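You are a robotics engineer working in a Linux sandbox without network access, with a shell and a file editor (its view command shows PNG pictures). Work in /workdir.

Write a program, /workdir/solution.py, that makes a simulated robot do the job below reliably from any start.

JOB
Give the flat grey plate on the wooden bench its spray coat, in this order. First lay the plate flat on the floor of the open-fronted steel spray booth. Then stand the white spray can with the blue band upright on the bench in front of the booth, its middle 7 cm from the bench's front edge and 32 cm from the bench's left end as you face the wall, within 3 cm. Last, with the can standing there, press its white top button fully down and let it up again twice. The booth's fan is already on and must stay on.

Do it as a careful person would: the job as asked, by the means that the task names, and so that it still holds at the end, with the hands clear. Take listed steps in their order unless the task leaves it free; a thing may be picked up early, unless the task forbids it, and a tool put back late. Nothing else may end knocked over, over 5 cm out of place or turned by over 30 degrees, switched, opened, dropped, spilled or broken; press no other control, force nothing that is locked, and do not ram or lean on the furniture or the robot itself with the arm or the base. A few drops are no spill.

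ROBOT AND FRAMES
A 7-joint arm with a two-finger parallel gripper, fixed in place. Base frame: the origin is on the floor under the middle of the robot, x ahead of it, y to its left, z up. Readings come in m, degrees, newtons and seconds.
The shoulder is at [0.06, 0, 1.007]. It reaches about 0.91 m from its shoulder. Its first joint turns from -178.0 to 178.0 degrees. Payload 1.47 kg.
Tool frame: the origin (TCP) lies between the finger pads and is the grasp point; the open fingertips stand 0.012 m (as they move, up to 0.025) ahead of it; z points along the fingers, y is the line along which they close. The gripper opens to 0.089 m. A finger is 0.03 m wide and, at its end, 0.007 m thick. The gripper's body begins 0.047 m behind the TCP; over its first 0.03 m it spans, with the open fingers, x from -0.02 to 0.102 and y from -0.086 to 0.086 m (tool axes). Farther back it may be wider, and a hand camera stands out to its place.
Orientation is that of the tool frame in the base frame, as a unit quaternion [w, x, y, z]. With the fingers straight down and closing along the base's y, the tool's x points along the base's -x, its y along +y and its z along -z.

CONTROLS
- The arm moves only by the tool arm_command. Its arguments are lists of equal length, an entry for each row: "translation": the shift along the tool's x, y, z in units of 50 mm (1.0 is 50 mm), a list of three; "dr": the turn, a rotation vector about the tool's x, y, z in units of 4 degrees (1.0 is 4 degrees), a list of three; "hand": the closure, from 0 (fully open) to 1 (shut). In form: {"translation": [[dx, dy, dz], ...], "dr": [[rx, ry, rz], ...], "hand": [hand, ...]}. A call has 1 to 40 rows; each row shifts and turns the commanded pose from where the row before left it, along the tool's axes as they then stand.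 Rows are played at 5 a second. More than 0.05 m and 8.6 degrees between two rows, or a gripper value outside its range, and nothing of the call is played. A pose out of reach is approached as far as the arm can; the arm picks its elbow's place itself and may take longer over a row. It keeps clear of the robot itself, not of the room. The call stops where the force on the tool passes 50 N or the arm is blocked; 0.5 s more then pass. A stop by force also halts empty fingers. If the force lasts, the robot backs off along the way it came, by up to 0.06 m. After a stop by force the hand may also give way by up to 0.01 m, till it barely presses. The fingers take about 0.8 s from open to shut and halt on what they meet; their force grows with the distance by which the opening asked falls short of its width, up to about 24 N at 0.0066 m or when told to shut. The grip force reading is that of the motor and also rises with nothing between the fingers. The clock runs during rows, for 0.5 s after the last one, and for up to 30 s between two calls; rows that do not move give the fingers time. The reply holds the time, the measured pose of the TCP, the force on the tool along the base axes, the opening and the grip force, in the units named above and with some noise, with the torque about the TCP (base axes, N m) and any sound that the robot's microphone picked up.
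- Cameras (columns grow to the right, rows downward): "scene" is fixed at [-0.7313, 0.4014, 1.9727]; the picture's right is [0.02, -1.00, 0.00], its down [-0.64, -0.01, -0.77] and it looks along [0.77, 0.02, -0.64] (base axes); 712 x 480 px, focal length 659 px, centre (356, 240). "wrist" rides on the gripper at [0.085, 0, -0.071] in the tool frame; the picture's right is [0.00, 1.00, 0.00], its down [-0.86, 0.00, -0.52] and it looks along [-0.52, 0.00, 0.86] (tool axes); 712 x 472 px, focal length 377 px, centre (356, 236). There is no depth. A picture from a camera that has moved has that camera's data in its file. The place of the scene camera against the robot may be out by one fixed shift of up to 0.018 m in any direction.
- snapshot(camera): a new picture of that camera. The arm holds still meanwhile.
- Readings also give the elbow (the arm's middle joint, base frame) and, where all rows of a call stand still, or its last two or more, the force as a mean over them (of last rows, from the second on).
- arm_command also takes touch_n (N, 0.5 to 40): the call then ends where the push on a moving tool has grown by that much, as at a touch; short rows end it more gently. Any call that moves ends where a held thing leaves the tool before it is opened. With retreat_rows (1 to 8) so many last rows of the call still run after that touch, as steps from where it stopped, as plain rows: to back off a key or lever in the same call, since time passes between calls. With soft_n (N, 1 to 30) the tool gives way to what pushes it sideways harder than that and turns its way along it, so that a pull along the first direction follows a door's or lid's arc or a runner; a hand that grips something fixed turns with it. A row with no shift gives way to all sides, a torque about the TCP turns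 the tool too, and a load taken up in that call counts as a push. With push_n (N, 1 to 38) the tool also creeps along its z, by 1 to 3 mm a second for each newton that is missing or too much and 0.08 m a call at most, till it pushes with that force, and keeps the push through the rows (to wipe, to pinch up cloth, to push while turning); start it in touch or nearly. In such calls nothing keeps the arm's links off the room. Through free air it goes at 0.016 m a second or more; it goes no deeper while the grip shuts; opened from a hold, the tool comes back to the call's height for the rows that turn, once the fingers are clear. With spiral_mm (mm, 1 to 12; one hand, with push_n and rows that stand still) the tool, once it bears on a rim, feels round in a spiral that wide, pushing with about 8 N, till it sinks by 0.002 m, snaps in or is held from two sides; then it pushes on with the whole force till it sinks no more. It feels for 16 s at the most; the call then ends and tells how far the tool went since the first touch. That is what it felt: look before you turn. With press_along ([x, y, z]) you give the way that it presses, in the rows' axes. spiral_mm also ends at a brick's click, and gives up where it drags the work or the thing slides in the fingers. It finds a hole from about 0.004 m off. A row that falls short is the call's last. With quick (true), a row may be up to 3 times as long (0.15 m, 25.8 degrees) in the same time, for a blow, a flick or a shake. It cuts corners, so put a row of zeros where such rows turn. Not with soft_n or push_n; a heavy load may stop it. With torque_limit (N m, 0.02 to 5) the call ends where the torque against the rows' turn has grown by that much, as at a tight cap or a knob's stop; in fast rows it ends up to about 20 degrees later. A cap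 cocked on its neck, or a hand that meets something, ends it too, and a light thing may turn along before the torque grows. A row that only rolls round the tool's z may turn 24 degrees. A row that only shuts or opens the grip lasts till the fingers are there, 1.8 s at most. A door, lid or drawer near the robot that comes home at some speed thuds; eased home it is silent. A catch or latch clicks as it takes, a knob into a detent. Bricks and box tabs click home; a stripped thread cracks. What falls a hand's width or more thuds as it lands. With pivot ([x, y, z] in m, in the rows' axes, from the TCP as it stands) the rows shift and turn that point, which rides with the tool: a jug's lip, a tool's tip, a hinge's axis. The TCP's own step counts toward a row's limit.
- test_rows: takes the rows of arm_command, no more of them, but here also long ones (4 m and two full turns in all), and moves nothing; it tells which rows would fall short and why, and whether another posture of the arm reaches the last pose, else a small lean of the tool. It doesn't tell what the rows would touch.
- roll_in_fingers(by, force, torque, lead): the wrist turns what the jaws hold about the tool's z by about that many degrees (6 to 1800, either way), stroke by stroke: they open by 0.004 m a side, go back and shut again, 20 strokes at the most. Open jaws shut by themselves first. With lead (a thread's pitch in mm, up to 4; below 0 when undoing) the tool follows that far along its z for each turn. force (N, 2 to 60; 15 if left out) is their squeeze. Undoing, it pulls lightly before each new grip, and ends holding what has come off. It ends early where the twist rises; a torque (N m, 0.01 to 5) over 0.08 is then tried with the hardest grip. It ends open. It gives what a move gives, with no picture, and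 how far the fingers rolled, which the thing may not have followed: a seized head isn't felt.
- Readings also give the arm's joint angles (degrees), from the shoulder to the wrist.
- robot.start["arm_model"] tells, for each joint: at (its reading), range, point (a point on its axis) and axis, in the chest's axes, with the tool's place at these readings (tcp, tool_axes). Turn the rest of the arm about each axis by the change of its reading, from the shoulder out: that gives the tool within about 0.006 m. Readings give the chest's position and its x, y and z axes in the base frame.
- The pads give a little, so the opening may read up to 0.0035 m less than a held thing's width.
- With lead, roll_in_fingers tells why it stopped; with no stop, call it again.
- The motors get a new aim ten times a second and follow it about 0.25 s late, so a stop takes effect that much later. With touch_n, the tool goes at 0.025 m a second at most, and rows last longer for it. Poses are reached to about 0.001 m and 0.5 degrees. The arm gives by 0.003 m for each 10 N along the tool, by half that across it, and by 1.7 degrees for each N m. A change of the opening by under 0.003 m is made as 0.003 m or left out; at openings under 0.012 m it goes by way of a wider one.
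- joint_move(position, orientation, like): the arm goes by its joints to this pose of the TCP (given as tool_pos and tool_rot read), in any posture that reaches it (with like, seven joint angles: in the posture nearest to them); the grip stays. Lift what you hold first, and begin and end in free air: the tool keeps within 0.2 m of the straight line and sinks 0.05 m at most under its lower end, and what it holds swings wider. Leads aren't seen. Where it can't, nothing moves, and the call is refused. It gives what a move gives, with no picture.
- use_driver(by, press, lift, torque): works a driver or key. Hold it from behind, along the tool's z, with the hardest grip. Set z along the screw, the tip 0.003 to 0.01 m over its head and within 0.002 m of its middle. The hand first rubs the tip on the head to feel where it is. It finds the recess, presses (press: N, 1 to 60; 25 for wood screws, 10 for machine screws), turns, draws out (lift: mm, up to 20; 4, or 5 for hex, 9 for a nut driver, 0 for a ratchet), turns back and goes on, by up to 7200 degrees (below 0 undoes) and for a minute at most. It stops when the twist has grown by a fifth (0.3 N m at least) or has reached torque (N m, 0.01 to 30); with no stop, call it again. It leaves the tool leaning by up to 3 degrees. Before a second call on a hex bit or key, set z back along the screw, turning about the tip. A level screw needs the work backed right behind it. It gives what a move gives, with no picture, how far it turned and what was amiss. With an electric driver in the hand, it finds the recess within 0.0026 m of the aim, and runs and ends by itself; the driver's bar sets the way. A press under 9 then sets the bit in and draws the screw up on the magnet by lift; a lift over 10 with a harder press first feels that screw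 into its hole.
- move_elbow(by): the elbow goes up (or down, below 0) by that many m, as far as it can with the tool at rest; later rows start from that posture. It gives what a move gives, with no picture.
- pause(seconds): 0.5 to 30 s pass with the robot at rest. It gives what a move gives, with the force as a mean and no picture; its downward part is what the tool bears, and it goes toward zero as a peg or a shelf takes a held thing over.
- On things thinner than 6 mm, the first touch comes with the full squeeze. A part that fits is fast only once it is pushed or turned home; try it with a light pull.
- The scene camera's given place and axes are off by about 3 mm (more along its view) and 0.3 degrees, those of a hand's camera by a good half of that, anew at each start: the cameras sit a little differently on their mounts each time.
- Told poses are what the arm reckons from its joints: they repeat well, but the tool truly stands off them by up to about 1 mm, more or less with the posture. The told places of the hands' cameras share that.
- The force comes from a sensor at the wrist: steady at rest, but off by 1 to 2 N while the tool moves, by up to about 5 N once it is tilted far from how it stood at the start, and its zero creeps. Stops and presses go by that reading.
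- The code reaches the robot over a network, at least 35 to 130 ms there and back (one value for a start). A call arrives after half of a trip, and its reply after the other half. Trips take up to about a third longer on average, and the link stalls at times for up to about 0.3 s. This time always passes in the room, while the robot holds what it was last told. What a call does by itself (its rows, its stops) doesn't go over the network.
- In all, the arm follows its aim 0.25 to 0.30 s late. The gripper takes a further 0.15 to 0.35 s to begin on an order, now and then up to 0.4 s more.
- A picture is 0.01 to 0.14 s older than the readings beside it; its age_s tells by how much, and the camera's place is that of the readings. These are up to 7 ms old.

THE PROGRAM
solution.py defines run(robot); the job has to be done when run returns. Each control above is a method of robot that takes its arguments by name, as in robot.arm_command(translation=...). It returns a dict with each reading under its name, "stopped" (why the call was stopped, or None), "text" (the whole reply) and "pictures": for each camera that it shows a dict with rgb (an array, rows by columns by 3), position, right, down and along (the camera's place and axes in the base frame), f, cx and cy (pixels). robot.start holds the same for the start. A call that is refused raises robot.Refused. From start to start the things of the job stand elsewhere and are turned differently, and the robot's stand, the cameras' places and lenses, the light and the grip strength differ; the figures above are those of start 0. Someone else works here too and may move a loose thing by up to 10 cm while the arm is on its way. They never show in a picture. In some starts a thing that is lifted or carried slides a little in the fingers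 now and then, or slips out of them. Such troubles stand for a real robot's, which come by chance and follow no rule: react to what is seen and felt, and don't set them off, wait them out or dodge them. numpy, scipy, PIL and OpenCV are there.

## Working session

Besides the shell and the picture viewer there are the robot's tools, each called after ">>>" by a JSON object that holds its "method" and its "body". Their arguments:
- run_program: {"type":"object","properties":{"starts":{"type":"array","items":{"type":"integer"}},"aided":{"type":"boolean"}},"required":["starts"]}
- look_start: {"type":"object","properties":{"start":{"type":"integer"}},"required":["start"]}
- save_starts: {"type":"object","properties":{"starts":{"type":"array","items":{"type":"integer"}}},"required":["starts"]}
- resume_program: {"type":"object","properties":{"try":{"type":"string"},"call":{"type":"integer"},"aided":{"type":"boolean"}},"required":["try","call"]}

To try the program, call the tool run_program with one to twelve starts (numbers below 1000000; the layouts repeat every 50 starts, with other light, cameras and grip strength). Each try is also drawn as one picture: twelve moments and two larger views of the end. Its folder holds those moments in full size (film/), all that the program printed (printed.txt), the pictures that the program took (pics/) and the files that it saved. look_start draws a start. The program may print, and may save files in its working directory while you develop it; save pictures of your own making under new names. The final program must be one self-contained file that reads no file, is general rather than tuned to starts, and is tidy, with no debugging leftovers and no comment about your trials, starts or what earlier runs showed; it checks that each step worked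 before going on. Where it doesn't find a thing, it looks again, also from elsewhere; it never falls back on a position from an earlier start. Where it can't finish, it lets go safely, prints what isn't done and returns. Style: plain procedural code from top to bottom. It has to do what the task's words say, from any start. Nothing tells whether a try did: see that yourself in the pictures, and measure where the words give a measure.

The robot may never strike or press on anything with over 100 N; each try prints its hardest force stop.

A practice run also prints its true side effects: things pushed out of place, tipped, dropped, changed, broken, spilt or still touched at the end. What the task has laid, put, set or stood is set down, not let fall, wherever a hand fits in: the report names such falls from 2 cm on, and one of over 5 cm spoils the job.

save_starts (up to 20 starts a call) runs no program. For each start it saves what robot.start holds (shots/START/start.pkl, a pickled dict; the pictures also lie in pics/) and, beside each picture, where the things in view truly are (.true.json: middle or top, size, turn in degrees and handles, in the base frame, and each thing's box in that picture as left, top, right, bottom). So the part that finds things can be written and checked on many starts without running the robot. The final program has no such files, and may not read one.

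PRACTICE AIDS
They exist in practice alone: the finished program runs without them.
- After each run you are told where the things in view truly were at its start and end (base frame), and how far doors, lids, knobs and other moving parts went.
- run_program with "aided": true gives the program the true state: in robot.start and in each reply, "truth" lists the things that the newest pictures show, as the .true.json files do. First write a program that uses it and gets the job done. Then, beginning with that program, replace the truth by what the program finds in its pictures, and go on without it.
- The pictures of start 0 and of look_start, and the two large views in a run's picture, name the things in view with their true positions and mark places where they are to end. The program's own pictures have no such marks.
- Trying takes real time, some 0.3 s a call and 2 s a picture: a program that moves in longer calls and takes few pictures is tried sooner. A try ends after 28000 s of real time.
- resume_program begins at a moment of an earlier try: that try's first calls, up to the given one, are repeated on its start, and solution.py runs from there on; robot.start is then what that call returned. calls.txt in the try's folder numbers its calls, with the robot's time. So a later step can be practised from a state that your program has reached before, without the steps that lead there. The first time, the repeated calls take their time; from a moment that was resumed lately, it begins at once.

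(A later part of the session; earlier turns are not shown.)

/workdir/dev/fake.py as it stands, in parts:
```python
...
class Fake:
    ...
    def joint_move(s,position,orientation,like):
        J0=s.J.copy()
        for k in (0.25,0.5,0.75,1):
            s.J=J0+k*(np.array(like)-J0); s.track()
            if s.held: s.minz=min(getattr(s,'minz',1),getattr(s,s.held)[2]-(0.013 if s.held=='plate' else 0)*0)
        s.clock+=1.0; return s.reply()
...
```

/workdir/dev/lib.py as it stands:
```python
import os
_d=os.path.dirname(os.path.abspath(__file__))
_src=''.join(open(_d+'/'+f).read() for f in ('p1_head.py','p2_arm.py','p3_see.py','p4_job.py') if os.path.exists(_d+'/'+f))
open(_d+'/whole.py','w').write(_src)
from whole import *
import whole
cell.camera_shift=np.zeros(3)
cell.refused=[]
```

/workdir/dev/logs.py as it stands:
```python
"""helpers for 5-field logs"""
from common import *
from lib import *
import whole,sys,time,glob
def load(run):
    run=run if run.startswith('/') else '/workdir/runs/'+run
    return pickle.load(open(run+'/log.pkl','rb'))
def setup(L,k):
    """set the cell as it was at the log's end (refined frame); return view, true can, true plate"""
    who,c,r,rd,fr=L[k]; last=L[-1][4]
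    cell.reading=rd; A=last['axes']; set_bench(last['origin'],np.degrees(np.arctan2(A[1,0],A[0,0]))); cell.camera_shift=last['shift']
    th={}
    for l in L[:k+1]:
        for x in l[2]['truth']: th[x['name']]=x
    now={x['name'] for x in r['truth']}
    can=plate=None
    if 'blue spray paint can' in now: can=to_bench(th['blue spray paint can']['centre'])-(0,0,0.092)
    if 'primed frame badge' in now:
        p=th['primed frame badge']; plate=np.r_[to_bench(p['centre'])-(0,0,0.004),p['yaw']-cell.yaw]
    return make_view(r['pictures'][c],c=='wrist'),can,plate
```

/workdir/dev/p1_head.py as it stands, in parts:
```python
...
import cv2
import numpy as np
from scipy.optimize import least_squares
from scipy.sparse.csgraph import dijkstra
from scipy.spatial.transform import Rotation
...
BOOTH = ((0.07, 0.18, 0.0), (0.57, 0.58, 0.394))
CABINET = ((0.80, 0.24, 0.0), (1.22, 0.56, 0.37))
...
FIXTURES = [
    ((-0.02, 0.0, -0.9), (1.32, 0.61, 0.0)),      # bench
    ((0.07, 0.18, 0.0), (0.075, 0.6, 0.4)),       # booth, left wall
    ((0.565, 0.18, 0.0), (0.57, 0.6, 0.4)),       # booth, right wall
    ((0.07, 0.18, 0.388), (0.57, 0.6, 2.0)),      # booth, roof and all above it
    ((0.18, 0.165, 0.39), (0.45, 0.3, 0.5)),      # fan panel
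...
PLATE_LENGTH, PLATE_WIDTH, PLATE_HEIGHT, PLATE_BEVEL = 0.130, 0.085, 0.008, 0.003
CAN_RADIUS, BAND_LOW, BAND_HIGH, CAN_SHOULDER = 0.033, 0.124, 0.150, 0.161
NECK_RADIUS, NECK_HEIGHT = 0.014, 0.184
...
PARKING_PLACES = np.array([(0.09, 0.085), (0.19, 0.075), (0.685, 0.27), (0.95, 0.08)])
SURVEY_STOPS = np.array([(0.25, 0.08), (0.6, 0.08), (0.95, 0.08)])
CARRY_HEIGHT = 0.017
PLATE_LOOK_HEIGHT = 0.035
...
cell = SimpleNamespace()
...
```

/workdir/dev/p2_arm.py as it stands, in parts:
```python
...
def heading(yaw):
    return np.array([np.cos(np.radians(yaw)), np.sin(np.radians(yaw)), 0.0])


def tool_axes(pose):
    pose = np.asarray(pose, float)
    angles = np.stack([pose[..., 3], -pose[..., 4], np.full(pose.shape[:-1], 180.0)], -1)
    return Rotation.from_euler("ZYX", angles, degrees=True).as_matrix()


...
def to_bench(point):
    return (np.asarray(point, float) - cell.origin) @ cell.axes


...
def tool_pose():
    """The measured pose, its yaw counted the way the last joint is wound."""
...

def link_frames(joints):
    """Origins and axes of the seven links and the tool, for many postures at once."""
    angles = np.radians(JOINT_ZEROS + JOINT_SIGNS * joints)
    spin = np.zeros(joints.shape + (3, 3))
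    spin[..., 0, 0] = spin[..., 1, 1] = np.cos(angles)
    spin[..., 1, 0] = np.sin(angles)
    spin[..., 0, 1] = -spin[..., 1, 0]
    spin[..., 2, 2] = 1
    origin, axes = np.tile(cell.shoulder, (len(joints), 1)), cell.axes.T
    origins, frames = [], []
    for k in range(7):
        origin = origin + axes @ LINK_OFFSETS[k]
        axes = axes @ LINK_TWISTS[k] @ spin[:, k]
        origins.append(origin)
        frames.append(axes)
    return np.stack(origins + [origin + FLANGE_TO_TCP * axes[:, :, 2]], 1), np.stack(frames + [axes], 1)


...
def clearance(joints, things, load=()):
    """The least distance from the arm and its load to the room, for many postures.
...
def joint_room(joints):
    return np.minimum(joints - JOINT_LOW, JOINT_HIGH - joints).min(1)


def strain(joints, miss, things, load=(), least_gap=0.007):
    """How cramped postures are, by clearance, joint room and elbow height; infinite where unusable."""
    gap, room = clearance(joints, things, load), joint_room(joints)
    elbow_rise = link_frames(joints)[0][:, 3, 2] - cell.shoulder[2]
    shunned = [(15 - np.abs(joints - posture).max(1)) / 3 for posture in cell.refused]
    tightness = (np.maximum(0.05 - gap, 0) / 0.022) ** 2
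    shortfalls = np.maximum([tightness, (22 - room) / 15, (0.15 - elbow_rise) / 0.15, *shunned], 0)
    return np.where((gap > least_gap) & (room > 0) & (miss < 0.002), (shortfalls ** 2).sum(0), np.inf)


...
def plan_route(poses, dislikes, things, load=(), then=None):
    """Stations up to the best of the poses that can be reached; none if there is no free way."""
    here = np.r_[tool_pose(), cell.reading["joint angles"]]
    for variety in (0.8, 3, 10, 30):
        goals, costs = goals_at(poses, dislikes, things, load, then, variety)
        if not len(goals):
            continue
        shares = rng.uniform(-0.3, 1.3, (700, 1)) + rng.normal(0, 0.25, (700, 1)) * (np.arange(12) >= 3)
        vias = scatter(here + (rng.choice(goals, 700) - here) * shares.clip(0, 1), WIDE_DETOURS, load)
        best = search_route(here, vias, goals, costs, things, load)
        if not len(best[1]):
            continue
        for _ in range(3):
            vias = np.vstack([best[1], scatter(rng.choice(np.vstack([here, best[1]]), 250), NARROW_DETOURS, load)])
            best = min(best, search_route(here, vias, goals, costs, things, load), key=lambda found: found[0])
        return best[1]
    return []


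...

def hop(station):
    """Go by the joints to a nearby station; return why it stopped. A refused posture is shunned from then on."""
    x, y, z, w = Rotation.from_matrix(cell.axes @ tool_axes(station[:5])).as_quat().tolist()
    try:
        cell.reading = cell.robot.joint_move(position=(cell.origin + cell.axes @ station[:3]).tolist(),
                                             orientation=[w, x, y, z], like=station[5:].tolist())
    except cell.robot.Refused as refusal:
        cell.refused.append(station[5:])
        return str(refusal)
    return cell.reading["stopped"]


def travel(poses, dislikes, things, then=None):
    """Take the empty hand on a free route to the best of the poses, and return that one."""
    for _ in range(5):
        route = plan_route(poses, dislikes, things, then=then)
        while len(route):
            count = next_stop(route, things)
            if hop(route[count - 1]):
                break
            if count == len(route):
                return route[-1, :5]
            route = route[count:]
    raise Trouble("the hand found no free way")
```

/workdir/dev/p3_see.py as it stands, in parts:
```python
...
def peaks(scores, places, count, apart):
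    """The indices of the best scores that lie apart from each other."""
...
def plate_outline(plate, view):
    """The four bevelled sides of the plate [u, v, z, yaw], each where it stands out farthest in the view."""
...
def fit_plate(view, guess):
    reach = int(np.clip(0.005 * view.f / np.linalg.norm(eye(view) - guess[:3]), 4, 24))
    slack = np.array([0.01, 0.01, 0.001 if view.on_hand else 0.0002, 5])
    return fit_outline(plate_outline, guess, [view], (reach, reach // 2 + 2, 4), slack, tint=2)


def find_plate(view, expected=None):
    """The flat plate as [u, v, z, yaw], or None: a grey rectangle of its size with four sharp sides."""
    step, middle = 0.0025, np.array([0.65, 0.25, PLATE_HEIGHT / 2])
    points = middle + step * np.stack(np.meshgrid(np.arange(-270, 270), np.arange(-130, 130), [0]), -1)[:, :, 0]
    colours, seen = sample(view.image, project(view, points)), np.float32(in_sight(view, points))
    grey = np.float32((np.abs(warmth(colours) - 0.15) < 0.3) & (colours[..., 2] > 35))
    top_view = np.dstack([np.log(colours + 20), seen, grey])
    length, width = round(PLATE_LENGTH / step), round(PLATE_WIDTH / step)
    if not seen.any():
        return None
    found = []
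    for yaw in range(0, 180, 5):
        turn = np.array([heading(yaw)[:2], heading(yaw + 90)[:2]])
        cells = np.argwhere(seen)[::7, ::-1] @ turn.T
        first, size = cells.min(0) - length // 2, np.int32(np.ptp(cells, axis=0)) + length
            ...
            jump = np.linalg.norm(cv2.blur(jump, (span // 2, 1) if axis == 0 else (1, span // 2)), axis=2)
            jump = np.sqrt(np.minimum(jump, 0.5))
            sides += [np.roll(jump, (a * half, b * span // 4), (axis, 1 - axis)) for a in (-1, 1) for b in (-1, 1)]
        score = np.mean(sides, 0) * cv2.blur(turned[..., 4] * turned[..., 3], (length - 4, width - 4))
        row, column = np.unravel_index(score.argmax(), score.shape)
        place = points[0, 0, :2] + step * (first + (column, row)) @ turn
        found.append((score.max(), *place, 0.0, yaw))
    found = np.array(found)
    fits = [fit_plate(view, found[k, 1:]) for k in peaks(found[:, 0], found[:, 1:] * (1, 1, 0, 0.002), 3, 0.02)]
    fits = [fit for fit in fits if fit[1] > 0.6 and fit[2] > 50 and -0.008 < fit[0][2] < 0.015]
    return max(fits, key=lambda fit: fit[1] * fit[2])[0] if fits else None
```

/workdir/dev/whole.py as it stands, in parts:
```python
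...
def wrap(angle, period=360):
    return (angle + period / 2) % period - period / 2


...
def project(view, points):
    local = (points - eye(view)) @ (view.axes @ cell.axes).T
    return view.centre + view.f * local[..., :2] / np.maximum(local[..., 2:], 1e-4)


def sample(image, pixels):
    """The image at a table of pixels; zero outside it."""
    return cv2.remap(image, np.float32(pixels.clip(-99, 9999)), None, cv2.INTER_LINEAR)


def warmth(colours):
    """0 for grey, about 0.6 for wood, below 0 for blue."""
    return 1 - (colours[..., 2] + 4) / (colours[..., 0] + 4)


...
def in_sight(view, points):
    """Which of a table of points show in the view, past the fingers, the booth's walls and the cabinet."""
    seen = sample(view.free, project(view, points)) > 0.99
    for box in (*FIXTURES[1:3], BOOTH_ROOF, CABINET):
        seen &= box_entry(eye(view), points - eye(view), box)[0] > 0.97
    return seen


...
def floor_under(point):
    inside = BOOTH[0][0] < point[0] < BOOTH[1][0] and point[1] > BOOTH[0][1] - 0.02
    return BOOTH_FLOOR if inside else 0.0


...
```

View /workdir/pics/c.png

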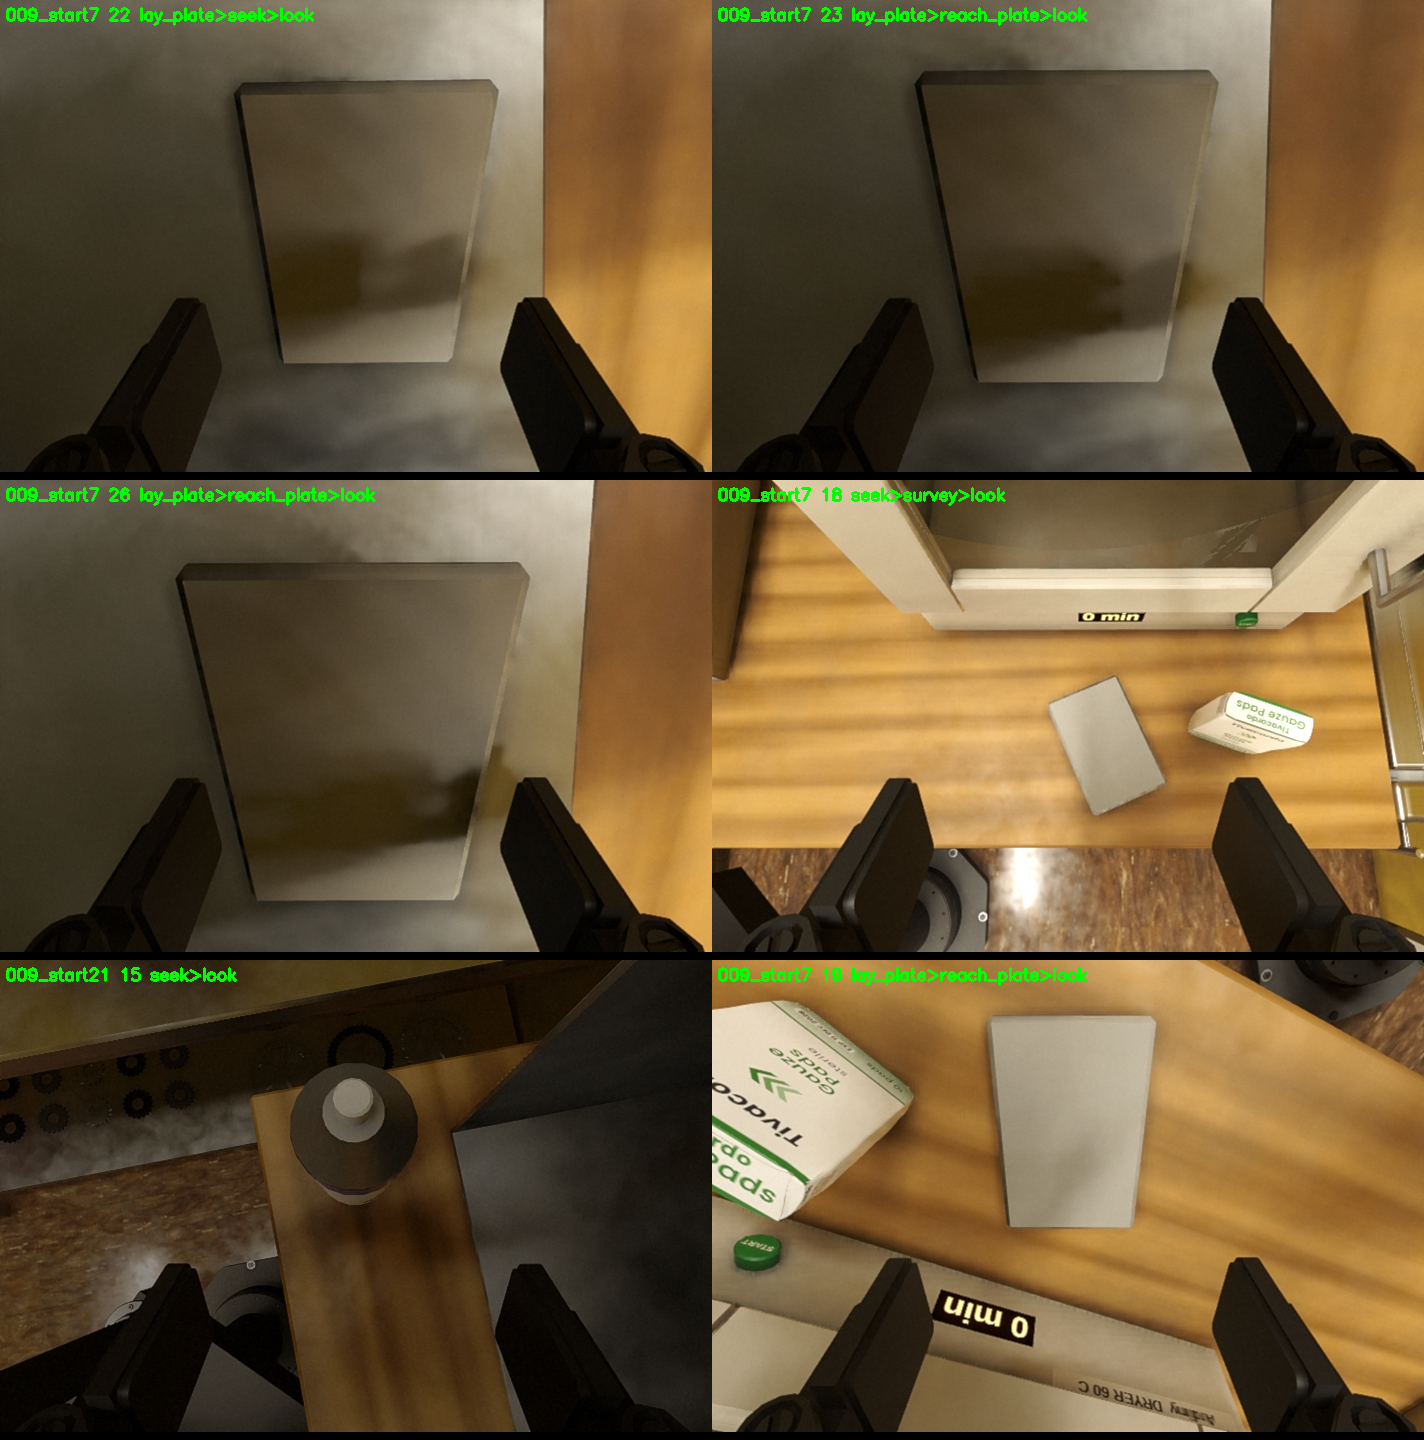

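```bash
cd /workdir/dev; cat > t_wood.py <<'E'
from logs import *
ims=[]
for d in sorted(glob.glob('/workdir/runs/00[79]_*')):
    L=load(d); ks=[k for k,l in enumerate(L) if l[0].startswith('get_bearings>survey')]
    row=[]
    for k in ks[-1:]:
        v,_,_=setup(L,k); w=warmth(v.image)
        feet=np.stack(np.meshgrid(np.arange(0.02,1.29,0.005),np.arange(0.02,0.16,0.005),[0]),-1)[:,:,0]
        s=in_sight(v,feet); ww=warmth(sample(v.image,project(v,feet)))[s]
        print(d[-11:],np.percentile(ww,[1,5,15,50,90]))
        a=cv2.applyColorMap(np.uint8((w/np.median(ww)).clip(0,1.25)*200),cv2.COLORMAP_JET)
        ims.append(cv2.resize(np.hstack([np.uint8(v.image)[:400,:,::-1],a[:400]]),None,fx=.5,fy=.5))
while len(ims)%2: ims.append(ims[0]*0)
cv2.imwrite('/workdir/pics/c.png',np.vstack([np.hstack(ims[k:k+2]) for k in range(0,len(ims),2)]))
E
python t_wood.py; grep -h -o "box o [^|]*" /workdir/runs/00[79]*/printed.txt | sort | uniq -c | sort -rn | head -20
```

```text
/007_start0 [0.0678 0.1912 0.4809 0.5598 0.6414]
/007_start2 [-0.6773  0.118   0.2716  0.5543  0.6277]
/007_start5 [-0.0501  0.2248  0.3406  0.6109  0.6916]
009_start11 [0.0801 0.168  0.4523 0.6082 0.674 ]
009_start15 [0.0051 0.1573 0.2964 0.5922 0.6582]
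009_start19 [0.2302 0.5051 0.5247 0.5593 0.6108]
009_start21 [0.1469 0.3155 0.5733 0.6397 0.7087]
009_start25 [0.033  0.1643 0.4213 0.5184 0.6025]
/009_start4 [0.0529 0.1759 0.413  0.5987 0.6684]
/009_start7 [0.0758 0.1831 0.2733 0.5879 0.6642]
/009_start8 [0.4753 0.5022 0.5288 0.569  0.6233]
      9 box o [1.122 0.119 0.052] yaw -20 tilt 0
      8 box o [1.11  0.119 0.052] yaw -20 tilt 0
      8 box o [1.077 0.122 0.052] yaw -20 tilt 0
      6 box o [1.162 0.183 0.052] yaw -20 tilt 0
      4 box o [1.161 0.085 0.052] yaw -20 tilt 0
      4 box o [1.025 0.12  0.052] yaw -20 tilt 0
      2 box o [1.088 0.12  0.052] yaw -20 tilt 0
      1 box o [1.162 0.088 0.052] yaw -20 tilt 0
      1 box o [1.158 0.178 0.052] yaw -20 tilt 0
      1 box o [1.127 0.129 0.052] yaw -19 tilt 0
      1 box o [1.112 0.118 0.052] yaw -20 tilt 0
      1 box o [1.09  0.122 0.052] yaw -20 tilt 0
      1 box o [1.087 0.121 0.052] yaw -20 tilt 0
      1 box o [1.076 0.125 0.052] yaw -20 tilt 0
      1 box o [1.068 0.118 0.052] yaw -20 tilt 0
      1 box o [1.023 0.117 0.052] yaw -20 tilt 0
```

View /workdir/pics/c.png

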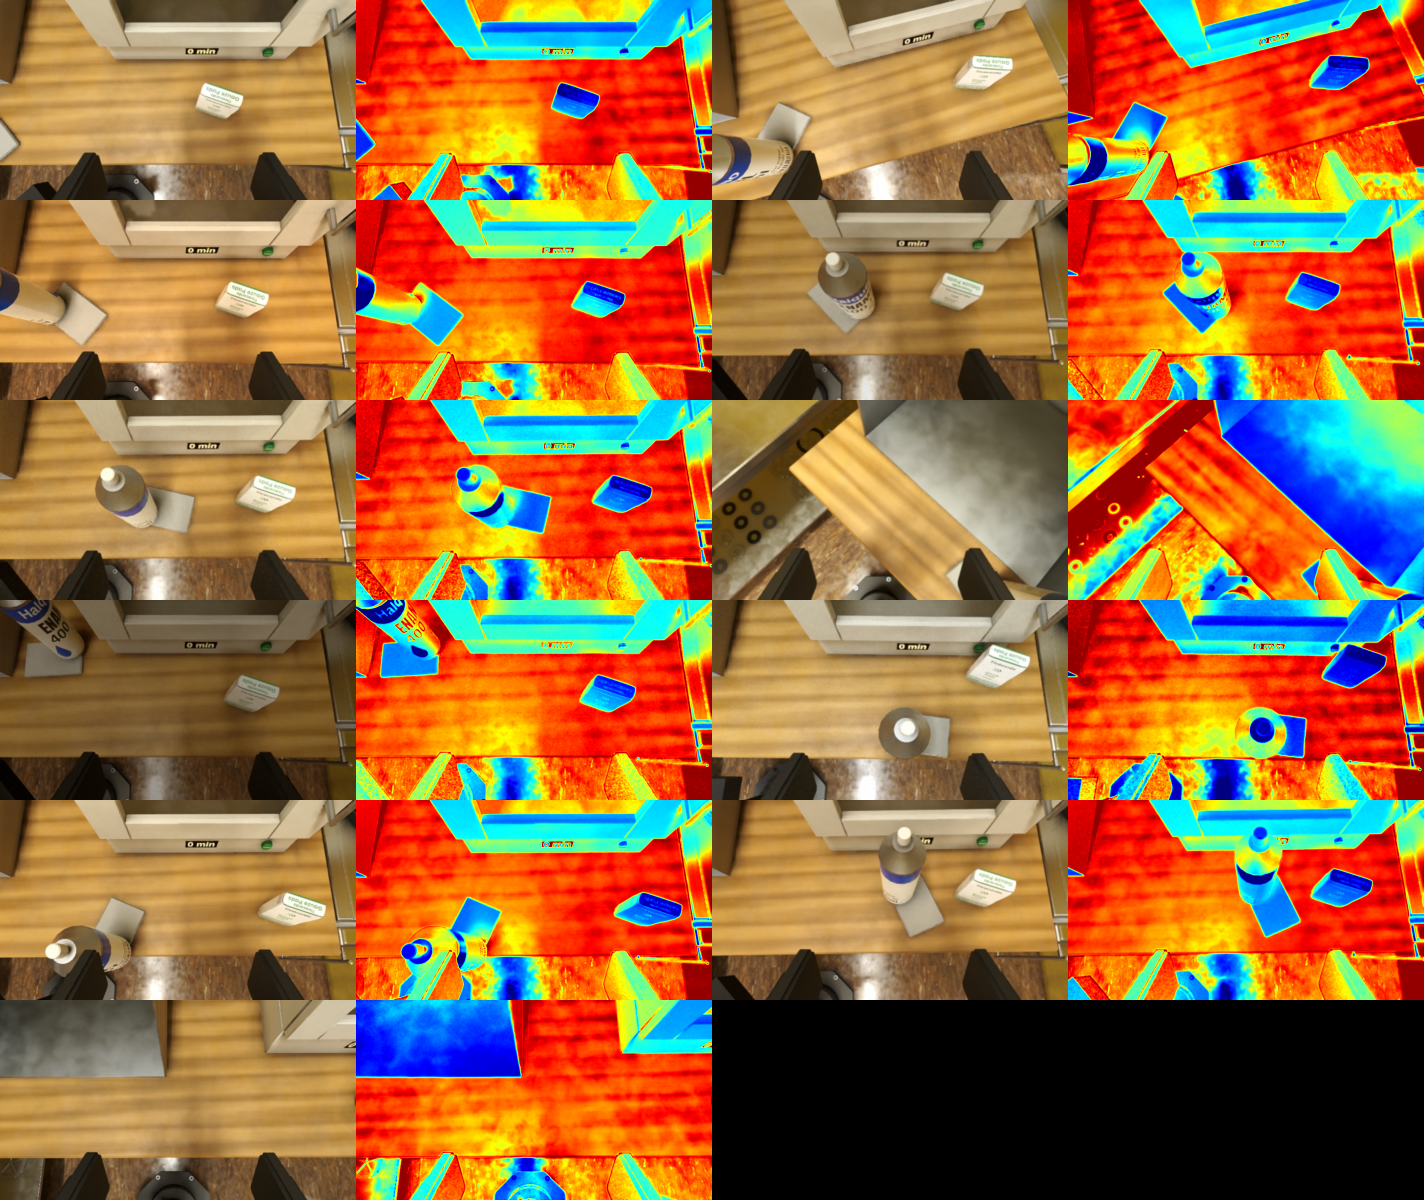

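```bash
cd /workdir/dev; mkdir -p bak; cp p[1-4]_*.py bak/; python - <<'E'
import re
def sub(f,a,b,n=1):
    s=open(f).read(); assert s.count(a)>=1,(f,a); open(f,'w').write(s.replace(a,b) if n==0 else s.replace(a,b,n))
H,A,S='p1_head.py','p2_arm.py','p3_see.py'
sub(H,"import numpy as np\n","import numpy as np\nfrom scipy import ndimage\n")
sub(H,"SURVEY_STOPS = np.array([(0.25, 0.08), (0.6, 0.08), (0.95, 0.08)])\n",
      "SURVEY_STOPS = np.array([(0.28, 0.08), (0.685, 0.19), (0.88, 0.08), (1.1, 0.1)])\nCLUTTER_HEIGHT = 0.105\n")
sub(H,"CAN_RADIUS, BAND_LOW,","CAN_WEIGHT = 3.7\nCAN_RADIUS, BAND_LOW,")
sub(A,'''    """How cramped postures are, by clearance, joint room and elbow height; infinite where unusable."""
    gap, room = clearance(joints, things, load), joint_room(joints)
    elbow_rise = link_frames(joints)[0][:, 3, 2] - cell.shoulder[2]
''','''    """How cramped postures are; infinite where unusable.

    An easy posture has clearance, room in the joints, the elbow up and the wrist away from the first axis.
    """
    gap, room = clearance(joints, things, load), joint_room(joints)
    origins = link_frames(joints)[0] - cell.shoulder
    elbow_rise, wrist_out = origins[:, 3, 2], np.hypot(origins[:, 4, 0], origins[:, 4, 1])
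''')
sub(A,'''    shortfalls = np.maximum([tightness, (22 - room) / 15, (0.15 - elbow_rise) / 0.15, *shunned], 0)
    return np.where((gap > least_gap) & (room > 0) & (miss < 0.002), (shortfalls ** 2).sum(0), np.inf)
''','''    shortfalls = [tightness, (22 - room) / 15, (0.15 - elbow_rise) / 0.15, (0.15 - wrist_out) / 0.03, *shunned]
    usable = (gap > least_gap) & (room > 0) & (wrist_out > 0.075) & (miss < 0.002)
    return np.where(usable, (np.maximum(shortfalls, 0) ** 2).sum(0), np.inf)
''')
s=open(A).read(); i=s.index('def hop('); j=s.index('def travel(')
s=s[:i]+'''def move_joints(station):
    """Go by the joints to a station; say whether the arm took on that posture."""
    x, y, z, w = Rotation.from_matrix(cell.axes @ tool_axes(station[:5])).as_quat().tolist()
    try:
        cell.reading = cell.robot.joint_move(position=(cell.origin + cell.axes @ station[:3]).tolist(),
                                             orientation=[w, x, y, z], like=station[5:].tolist())
    except cell.robot.Refused:
        return False
    return np.abs(cell.reading["joint angles"] - station[5:]).max() < 45


def hop(station):
    """Go to a nearby station; say whether the hand got there. A posture that the arm declines is shunned."""
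    before = present_station()
    if not move_joints(station):
        cell.refused.append(station[5:])
        if joint_room(present_station()[None, 5:])[0] < -10:
            move_joints(before)
        return False
    return not cell.reading["stopped"]


'''+s[j:]
s=s.replace("            if hop(route[count - 1]):\n","            if not hop(route[count - 1]):\n")
s=s.replace('''    here = np.r_[tool_pose(), cell.reading["joint angles"]]\n''','''    here = present_station()\n''')
s=s.replace('''def link_frames(joints):''','''def present_station():
    return np.r_[tool_pose(), cell.reading["joint angles"]]


def link_frames(joints):''')
open(A,'w').write(s)
s=open(S).read().rstrip('\n')+'\n'
s+='''

def find_clutter(views, belongs):
    """Low walls that cover whatever stands on the open bench, except where belongs(points) holds.

    Something stands at a place if no view shows bare wood through the air above it.
    """
    feet = np.stack(np.meshgrid(np.arange(0.01, 1.3, 0.006), np.arange(0.01, 0.45, 0.006), [0]), -1)[:, :, 0]
    free = belongs(feet)
    for low, high in (BOOTH, FIXTURES[6]):
        free |= (feet[..., 0] > low[0] - 0.02) & (feet[..., 0] < high[0] + 0.02) & (feet[..., 1] > low[1] - 0.01)
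    shown = [in_sight(view, feet) for view in views]
    wood = np.median(np.concatenate([warmth(sample(view.image, project(view, feet)))[seen & ~free]
                                     for view, seen in zip(views, shown)]))
    covered = np.zeros(free.shape, int)
    for view in views:
        for height in (0.03, 0.06, 0.09):
            points = feet + (0, 0, height)
            seen, wooden = in_sight(view, points), warmth(sample(view.image, project(view, points))) > 0.68 * wood
            free |= seen & wooden
            covered += seen
    standing = ndimage.binary_opening(~free & (covered >= 3) & np.any(shown, 0), np.ones((2, 2)))
    rows = ndimage.find_objects(ndimage.label(standing, [[0, 0, 0], [1, 1, 1], [0, 0, 0]])[0])
    return [(feet[row][0, 0], feet[row][0, -1] + (0, 0, CLUTTER_HEIGHT - 0.006), 0.006) for row in rows]


'''
open(S,'w').write(s)
E
cat > t_clut.py <<'E'
from logs import *
ims=[]
for d in sorted(glob.glob('/workdir/runs/'+(sys.argv[1] if len(sys.argv)>1 else '00[79]')+'_*')):
    L=load(d); ks=[k for k,l in enumerate(L) if l[0].startswith('get_bearings') and 'survey' in l[0] and 'seek' not in l[0]]
    if len(ks)<3: continue
    S=[setup(L,k) for k in ks]; can=S[-1][1]; pl=S[-1][2]
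    t=time.time(); C=find_clutter([s[0] for s in S],lambda p: np.linalg.norm(p[...,:2]-can[:2],axis=-1)<0.125); t=time.time()-t
    im=np.full((230,660,3),255,np.uint8); P=lambda p:(int(p[0]*500),int(225-p[1]*500))
    for b in (BOOTH,CABINET): cv2.rectangle(im,P(b[0]),P(b[1]),(0,0,0),1)
    for lo,hi,r in C: cv2.line(im,P(lo),P(hi),(0,0,255),int(r*1000))
    cv2.circle(im,P(can),16,(255,0,0),1)
    rect=lambda c,yaw,a,b,col: cv2.polylines(im,[np.int32([P(c+x*a/2*heading(yaw)+y*b/2*heading(yaw+90)) for x,y in((1,1),(1,-1),(-1,-1),(-1,1))])],True,col,1)
    rect(pl[:3],pl[3],.13,.085,(255,0,0))
    bx=[t_ for l in L for t_ in l[2]['truth'] if t_['name'].startswith('box o')]
    if bx: b=bx[0]; rect(to_bench(b['centre']),b['yaw']-cell.yaw,*b['size'][:2],(0,160,0))
    cv2.putText(im,f'{d[-11:]} n={len(C)} {t:.2f}s',(40,20),0,.5,(0,0,0),1); ims.append(im)
while len(ims)%2: ims.append(ims[0]*0)
cv2.imwrite('/workdir/pics/c.png',np.vstack([np.hstack(ims[k:k+2]) for k in range(0,len(ims),2)]))
E
python t_clut.py
```

```text
(no output)
```

View /workdir/pics/c.png

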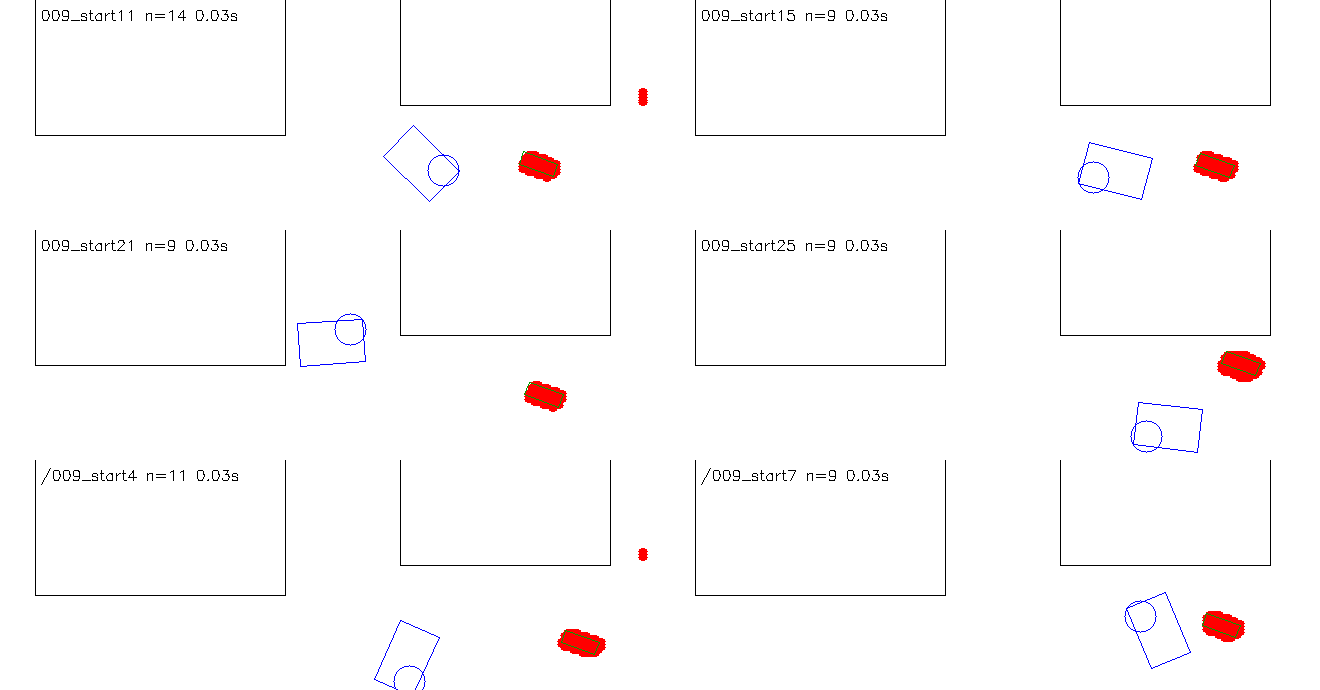

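```bash
cd /workdir/dev; sed -i 's/np.arange(0.01, 1.3, 0.006)/np.arange(0.01, 1.27, 0.006)/' p3_see.py; python - <<'E'
f='p3_see.py'; s=open(f).read()
a='''    grey = np.float32((np.abs(warmth(colours) - 0.15) < 0.3) & (colours[..., 2] > 35))
'''
b='''    grey = np.float32(np.interp(warmth(colours), (-0.3, -0.1, 0.4, 0.6), (0, 1, 1, 0.2)) * (colours[..., 0] > 25))
'''
assert a in s; s=s.replace(a,b)
a='''    fits = [fit_plate(view, found[k, 1:]) for k in peaks(found[:, 0], found[:, 1:] * (1, 1, 0, 0.002), 3, 0.02)]
'''
b='''    guesses = [found[k, 1:] for k in peaks(found[:, 0], found[:, 1:] * (1, 1, 0, 0.002), 3, 0.02)]
    guesses += [] if expected is None else [expected]
    fits = [fit_plate(view, np.r_[guess[:2], floor_under(guess), guess[3]]) for guess in guesses]
'''
assert a in s; s=s.replace(a,b)
open(f,'w').write(s)
E
cat > t_plate.py <<'E'
from logs import *
FP=whole.fit_plate; got=[]
def fp(v,g):
    r=FP(v,g); got.append(r); return r
whole.fit_plate=fp
rows=[]
for d in sorted(sum([glob.glob('/workdir/runs/'+a) for a in sys.argv[2:]],[])):
    try: L=load(d)
    except Exception: continue
    for k,l in enumerate(L):
        if l[1]!='wrist' or k<2 or 'set_down' in l[0]: continue
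        v,can,pl=setup(L,k)
        if pl is None: continue
        got.clear(); r=find_plate(v,pl+(0.003,-0.002,0,1.5) if 'plate' in l[0] else None)
        vis=plate_outline(pl,v); vis=(vis[2]&in_sight(v,vis[0][None])[0]).mean()
        for val,share,count in got:
            e=val-pl; e[3]=wrap(e[3],180); rows.append((d[-11:],k,l[0][-22:],vis,np.linalg.norm(can[:2]-pl[:2]) if can is not None else 1,e,share,count,val,r is not None and np.allclose(val,r)))
pickle.dump(rows,open(sys.argv[1],'wb'))
E
cat > t_plate2.py <<'E'
import pickle,sys,numpy as np
np.set_printoptions(precision=4,suppress=True,linewidth=200)
rows=sum([pickle.load(open(f,'rb')) for f in sys.argv[1:]],[])
good=lambda r:np.hypot(*r[5][:2])<0.012 and abs(r[5][3])<6
print('false fits'); 
for r in sorted([r for r in rows if not good(r) and r[7]>40],key=lambda r:-r[6])[:14]: print(*r[:3],'vis %.2f'%r[3],r[8],'share %.2f'%r[6],r[7],'CHOSEN' if r[9] else '')
pics={}
for r in rows: pics.setdefault(r[:2],[]).append(r)
print('visible, uncovered plate: worst')
o=[]
for k,R in pics.items():
    if R[0][3]>0.8 and R[0][4]>0.15:
        G=[r for r in R if good(r)]; b=max(G,key=lambda r:r[6]*r[7]) if G else None
        o.append((b[6] if b else 0,k,R[0][2],round(R[0][3],2),b and b[5],b and b[7]))
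for x in sorted(o,key=lambda x:x[0])[:22]: print('%.2f'%x[0],*x[1:])
print(len(o)); E=np.array([x[4] for x in o if x[4] is not None]); print('abs err 50/90/max',np.percentile(np.abs(E),[50,90,100],axis=0))
E
export OMP_NUM_THREADS=1 OPENBLAS_NUM_THREADS=1; python -c "import lib"; (python t_plate.py /tmp/pa.pkl '007_*' '009_start1*' '009_start4' & sleep 2; python t_plate.py /tmp/pb.pkl '009_start2*' '009_start[78]'; wait); python t_plate2.py /tmp/pa.pkl /tmp/pb.pkl
```

```text
false fits
009_start15 12 plate>reach_plate>look vis 0.60 [  0.8531   0.1154  -0.0024 165.0511] share 0.77 61 
009_start25 22 survey>look vis 0.85 [ 0.1374  0.2246 -0.0034 -0.0164] share 0.70 86 CHOSEN
009_start21 2 t_bearings>survey>look vis 0.09 [0.1398 0.2204 0.0038 0.2073] share 0.64 86 CHOSEN
/009_start7 2 t_bearings>survey>look vis 0.00 [0.1475 0.2184 0.0127 0.0411] share 0.64 86 CHOSEN
/007_start2 17 ove_can>reach_can>look vis 0.30 [ 0.1406  0.2216  0.0042 -0.045 ] share 0.63 76 CHOSEN
009_start25 23 seek>look vis 0.85 [ 0.1427  0.2212  0.0038 -0.0863] share 0.63 86 CHOSEN
009_start25 12 plate>reach_plate>look vis 0.74 [ 1.0355  0.0309 -0.0012 82.3793] share 0.62 74 
009_start15 32 survey>look vis 0.59 [0.1435 0.2203 0.0048 0.1748] share 0.62 86 CHOSEN
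/007_start2 20 ove_can>reach_can>look vis 0.29 [ 0.1406  0.2216  0.0042 -0.0443] share 0.61 77 CHOSEN
009_start11 2 t_bearings>survey>look vis 0.00 [0.1424 0.22   0.0042 0.1893] share 0.60 86 CHOSEN
009_start11 24 survey>look vis 0.58 [  0.1373   0.2241  -0.0038 180.2473] share 0.60 86 CHOSEN
009_start15 32 survey>look vis 0.59 [  0.1435   0.2203   0.0049 180.2092] share 0.60 86 
/007_start2 22 an>reach_can>seek>look vis 0.31 [ 0.1405  0.2215  0.0037 -0.1429] share 0.60 78 CHOSEN
009_start15 2 t_bearings>survey>look vis 0.00 [ 0.5214  0.2445  0.0042 90.3562] share 0.60 85 
visible, uncovered plate: worst
0.00 ('009_start25', 22) survey>look 0.85 None None
0.00 ('009_start25', 23) seek>look 0.85 None None
0.67 ('/007_start0', 15) plate>reach_plate>look 1.0 [ 0.0003  0.001  -0.0006  0.8189] 86
0.72 ('009_start15', 17) lay_plate>seek>look 1.0 [ 0.0007 -0.0011 -0.0015  0.587 ] 86
0.72 ('/009_start7', 26) plate>reach_plate>look 1.0 [ 0.0004 -0.0012  0.0005  0.6726] 86
0.72 ('/009_start7', 36) plate>reach_plate>look 1.0 [-0.0001 -0.0017 -0.0007  0.632 ] 86
0.73 ('/009_start7', 39) plate>reach_plate>look 1.0 [-0.     -0.0019 -0.0009  0.6252] 86
0.74 ('/009_start7', 32) >reach_plate>seek>look 1.0 [ 0.0002 -0.002  -0.0013  0.616 ] 86
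0.74 ('/009_start7', 35) plate>reach_plate>look 1.0 [-0.0002 -0.002  -0.0012  0.6025] 86
0.74 ('/009_start7', 42) plate>reach_plate>look 1.0 [-0.0001 -0.0017 -0.0006  0.6033] 86
0.76 ('/009_start7', 28) plate>reach_plate>look 1.0 [-0.0001 -0.002  -0.0012  0.5721] 86
0.77 ('/007_start2', 15) plate>reach_plate>look 1.0 [ 0.0004 -0.0003 -0.0001  0.3745] 86
0.77 ('/009_start7', 30) >reach_plate>seek>look 1.0 [-0.0001 -0.0019 -0.0012  0.5918] 86
0.77 ('/009_start7', 31) plate>reach_plate>look 1.0 [-0.0001 -0.0018 -0.0013  0.608 ] 86
0.77 ('/009_start7', 33) plate>reach_plate>look 1.0 [ 0.0001 -0.0018 -0.0011  0.6035] 86
0.77 ('/009_start7', 34) >reach_plate>seek>look 1.0 [-0.0001 -0.0019 -0.0012  0.6141] 86
0.77 ('/009_start7', 40) >reach_plate>seek>look 1.0 [ 0.     -0.0018 -0.0014  0.6135] 86
0.78 ('/007_start0', 14) plate>reach_plate>look 1.0 [ 0.0002  0.0008 -0.0008  0.6556] 86
0.78 ('/007_start2', 14) plate>reach_plate>look 1.0 [ 0.0004 -0.0002  0.0002  0.3229] 86
0.78 ('/009_start7', 23) plate>reach_plate>look 1.0 [ 0.0006 -0.0012  0.0007  0.6243] 86
0.78 ('/009_start7', 24) >reach_plate>seek>look 1.0 [-0.0001 -0.002  -0.0013  0.5952] 86
0.79 ('/007_start0', 13) plate>reach_plate>look 1.0 [ 0.0003  0.0006 -0.0009  0.5297] 86
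90
abs err 50/90/max [[0.0008 0.0019 0.0018 0.4812]
 [0.0024 0.0034 0.0048 0.6369]
 [0.004  0.0045 0.0063 0.8711]]
```

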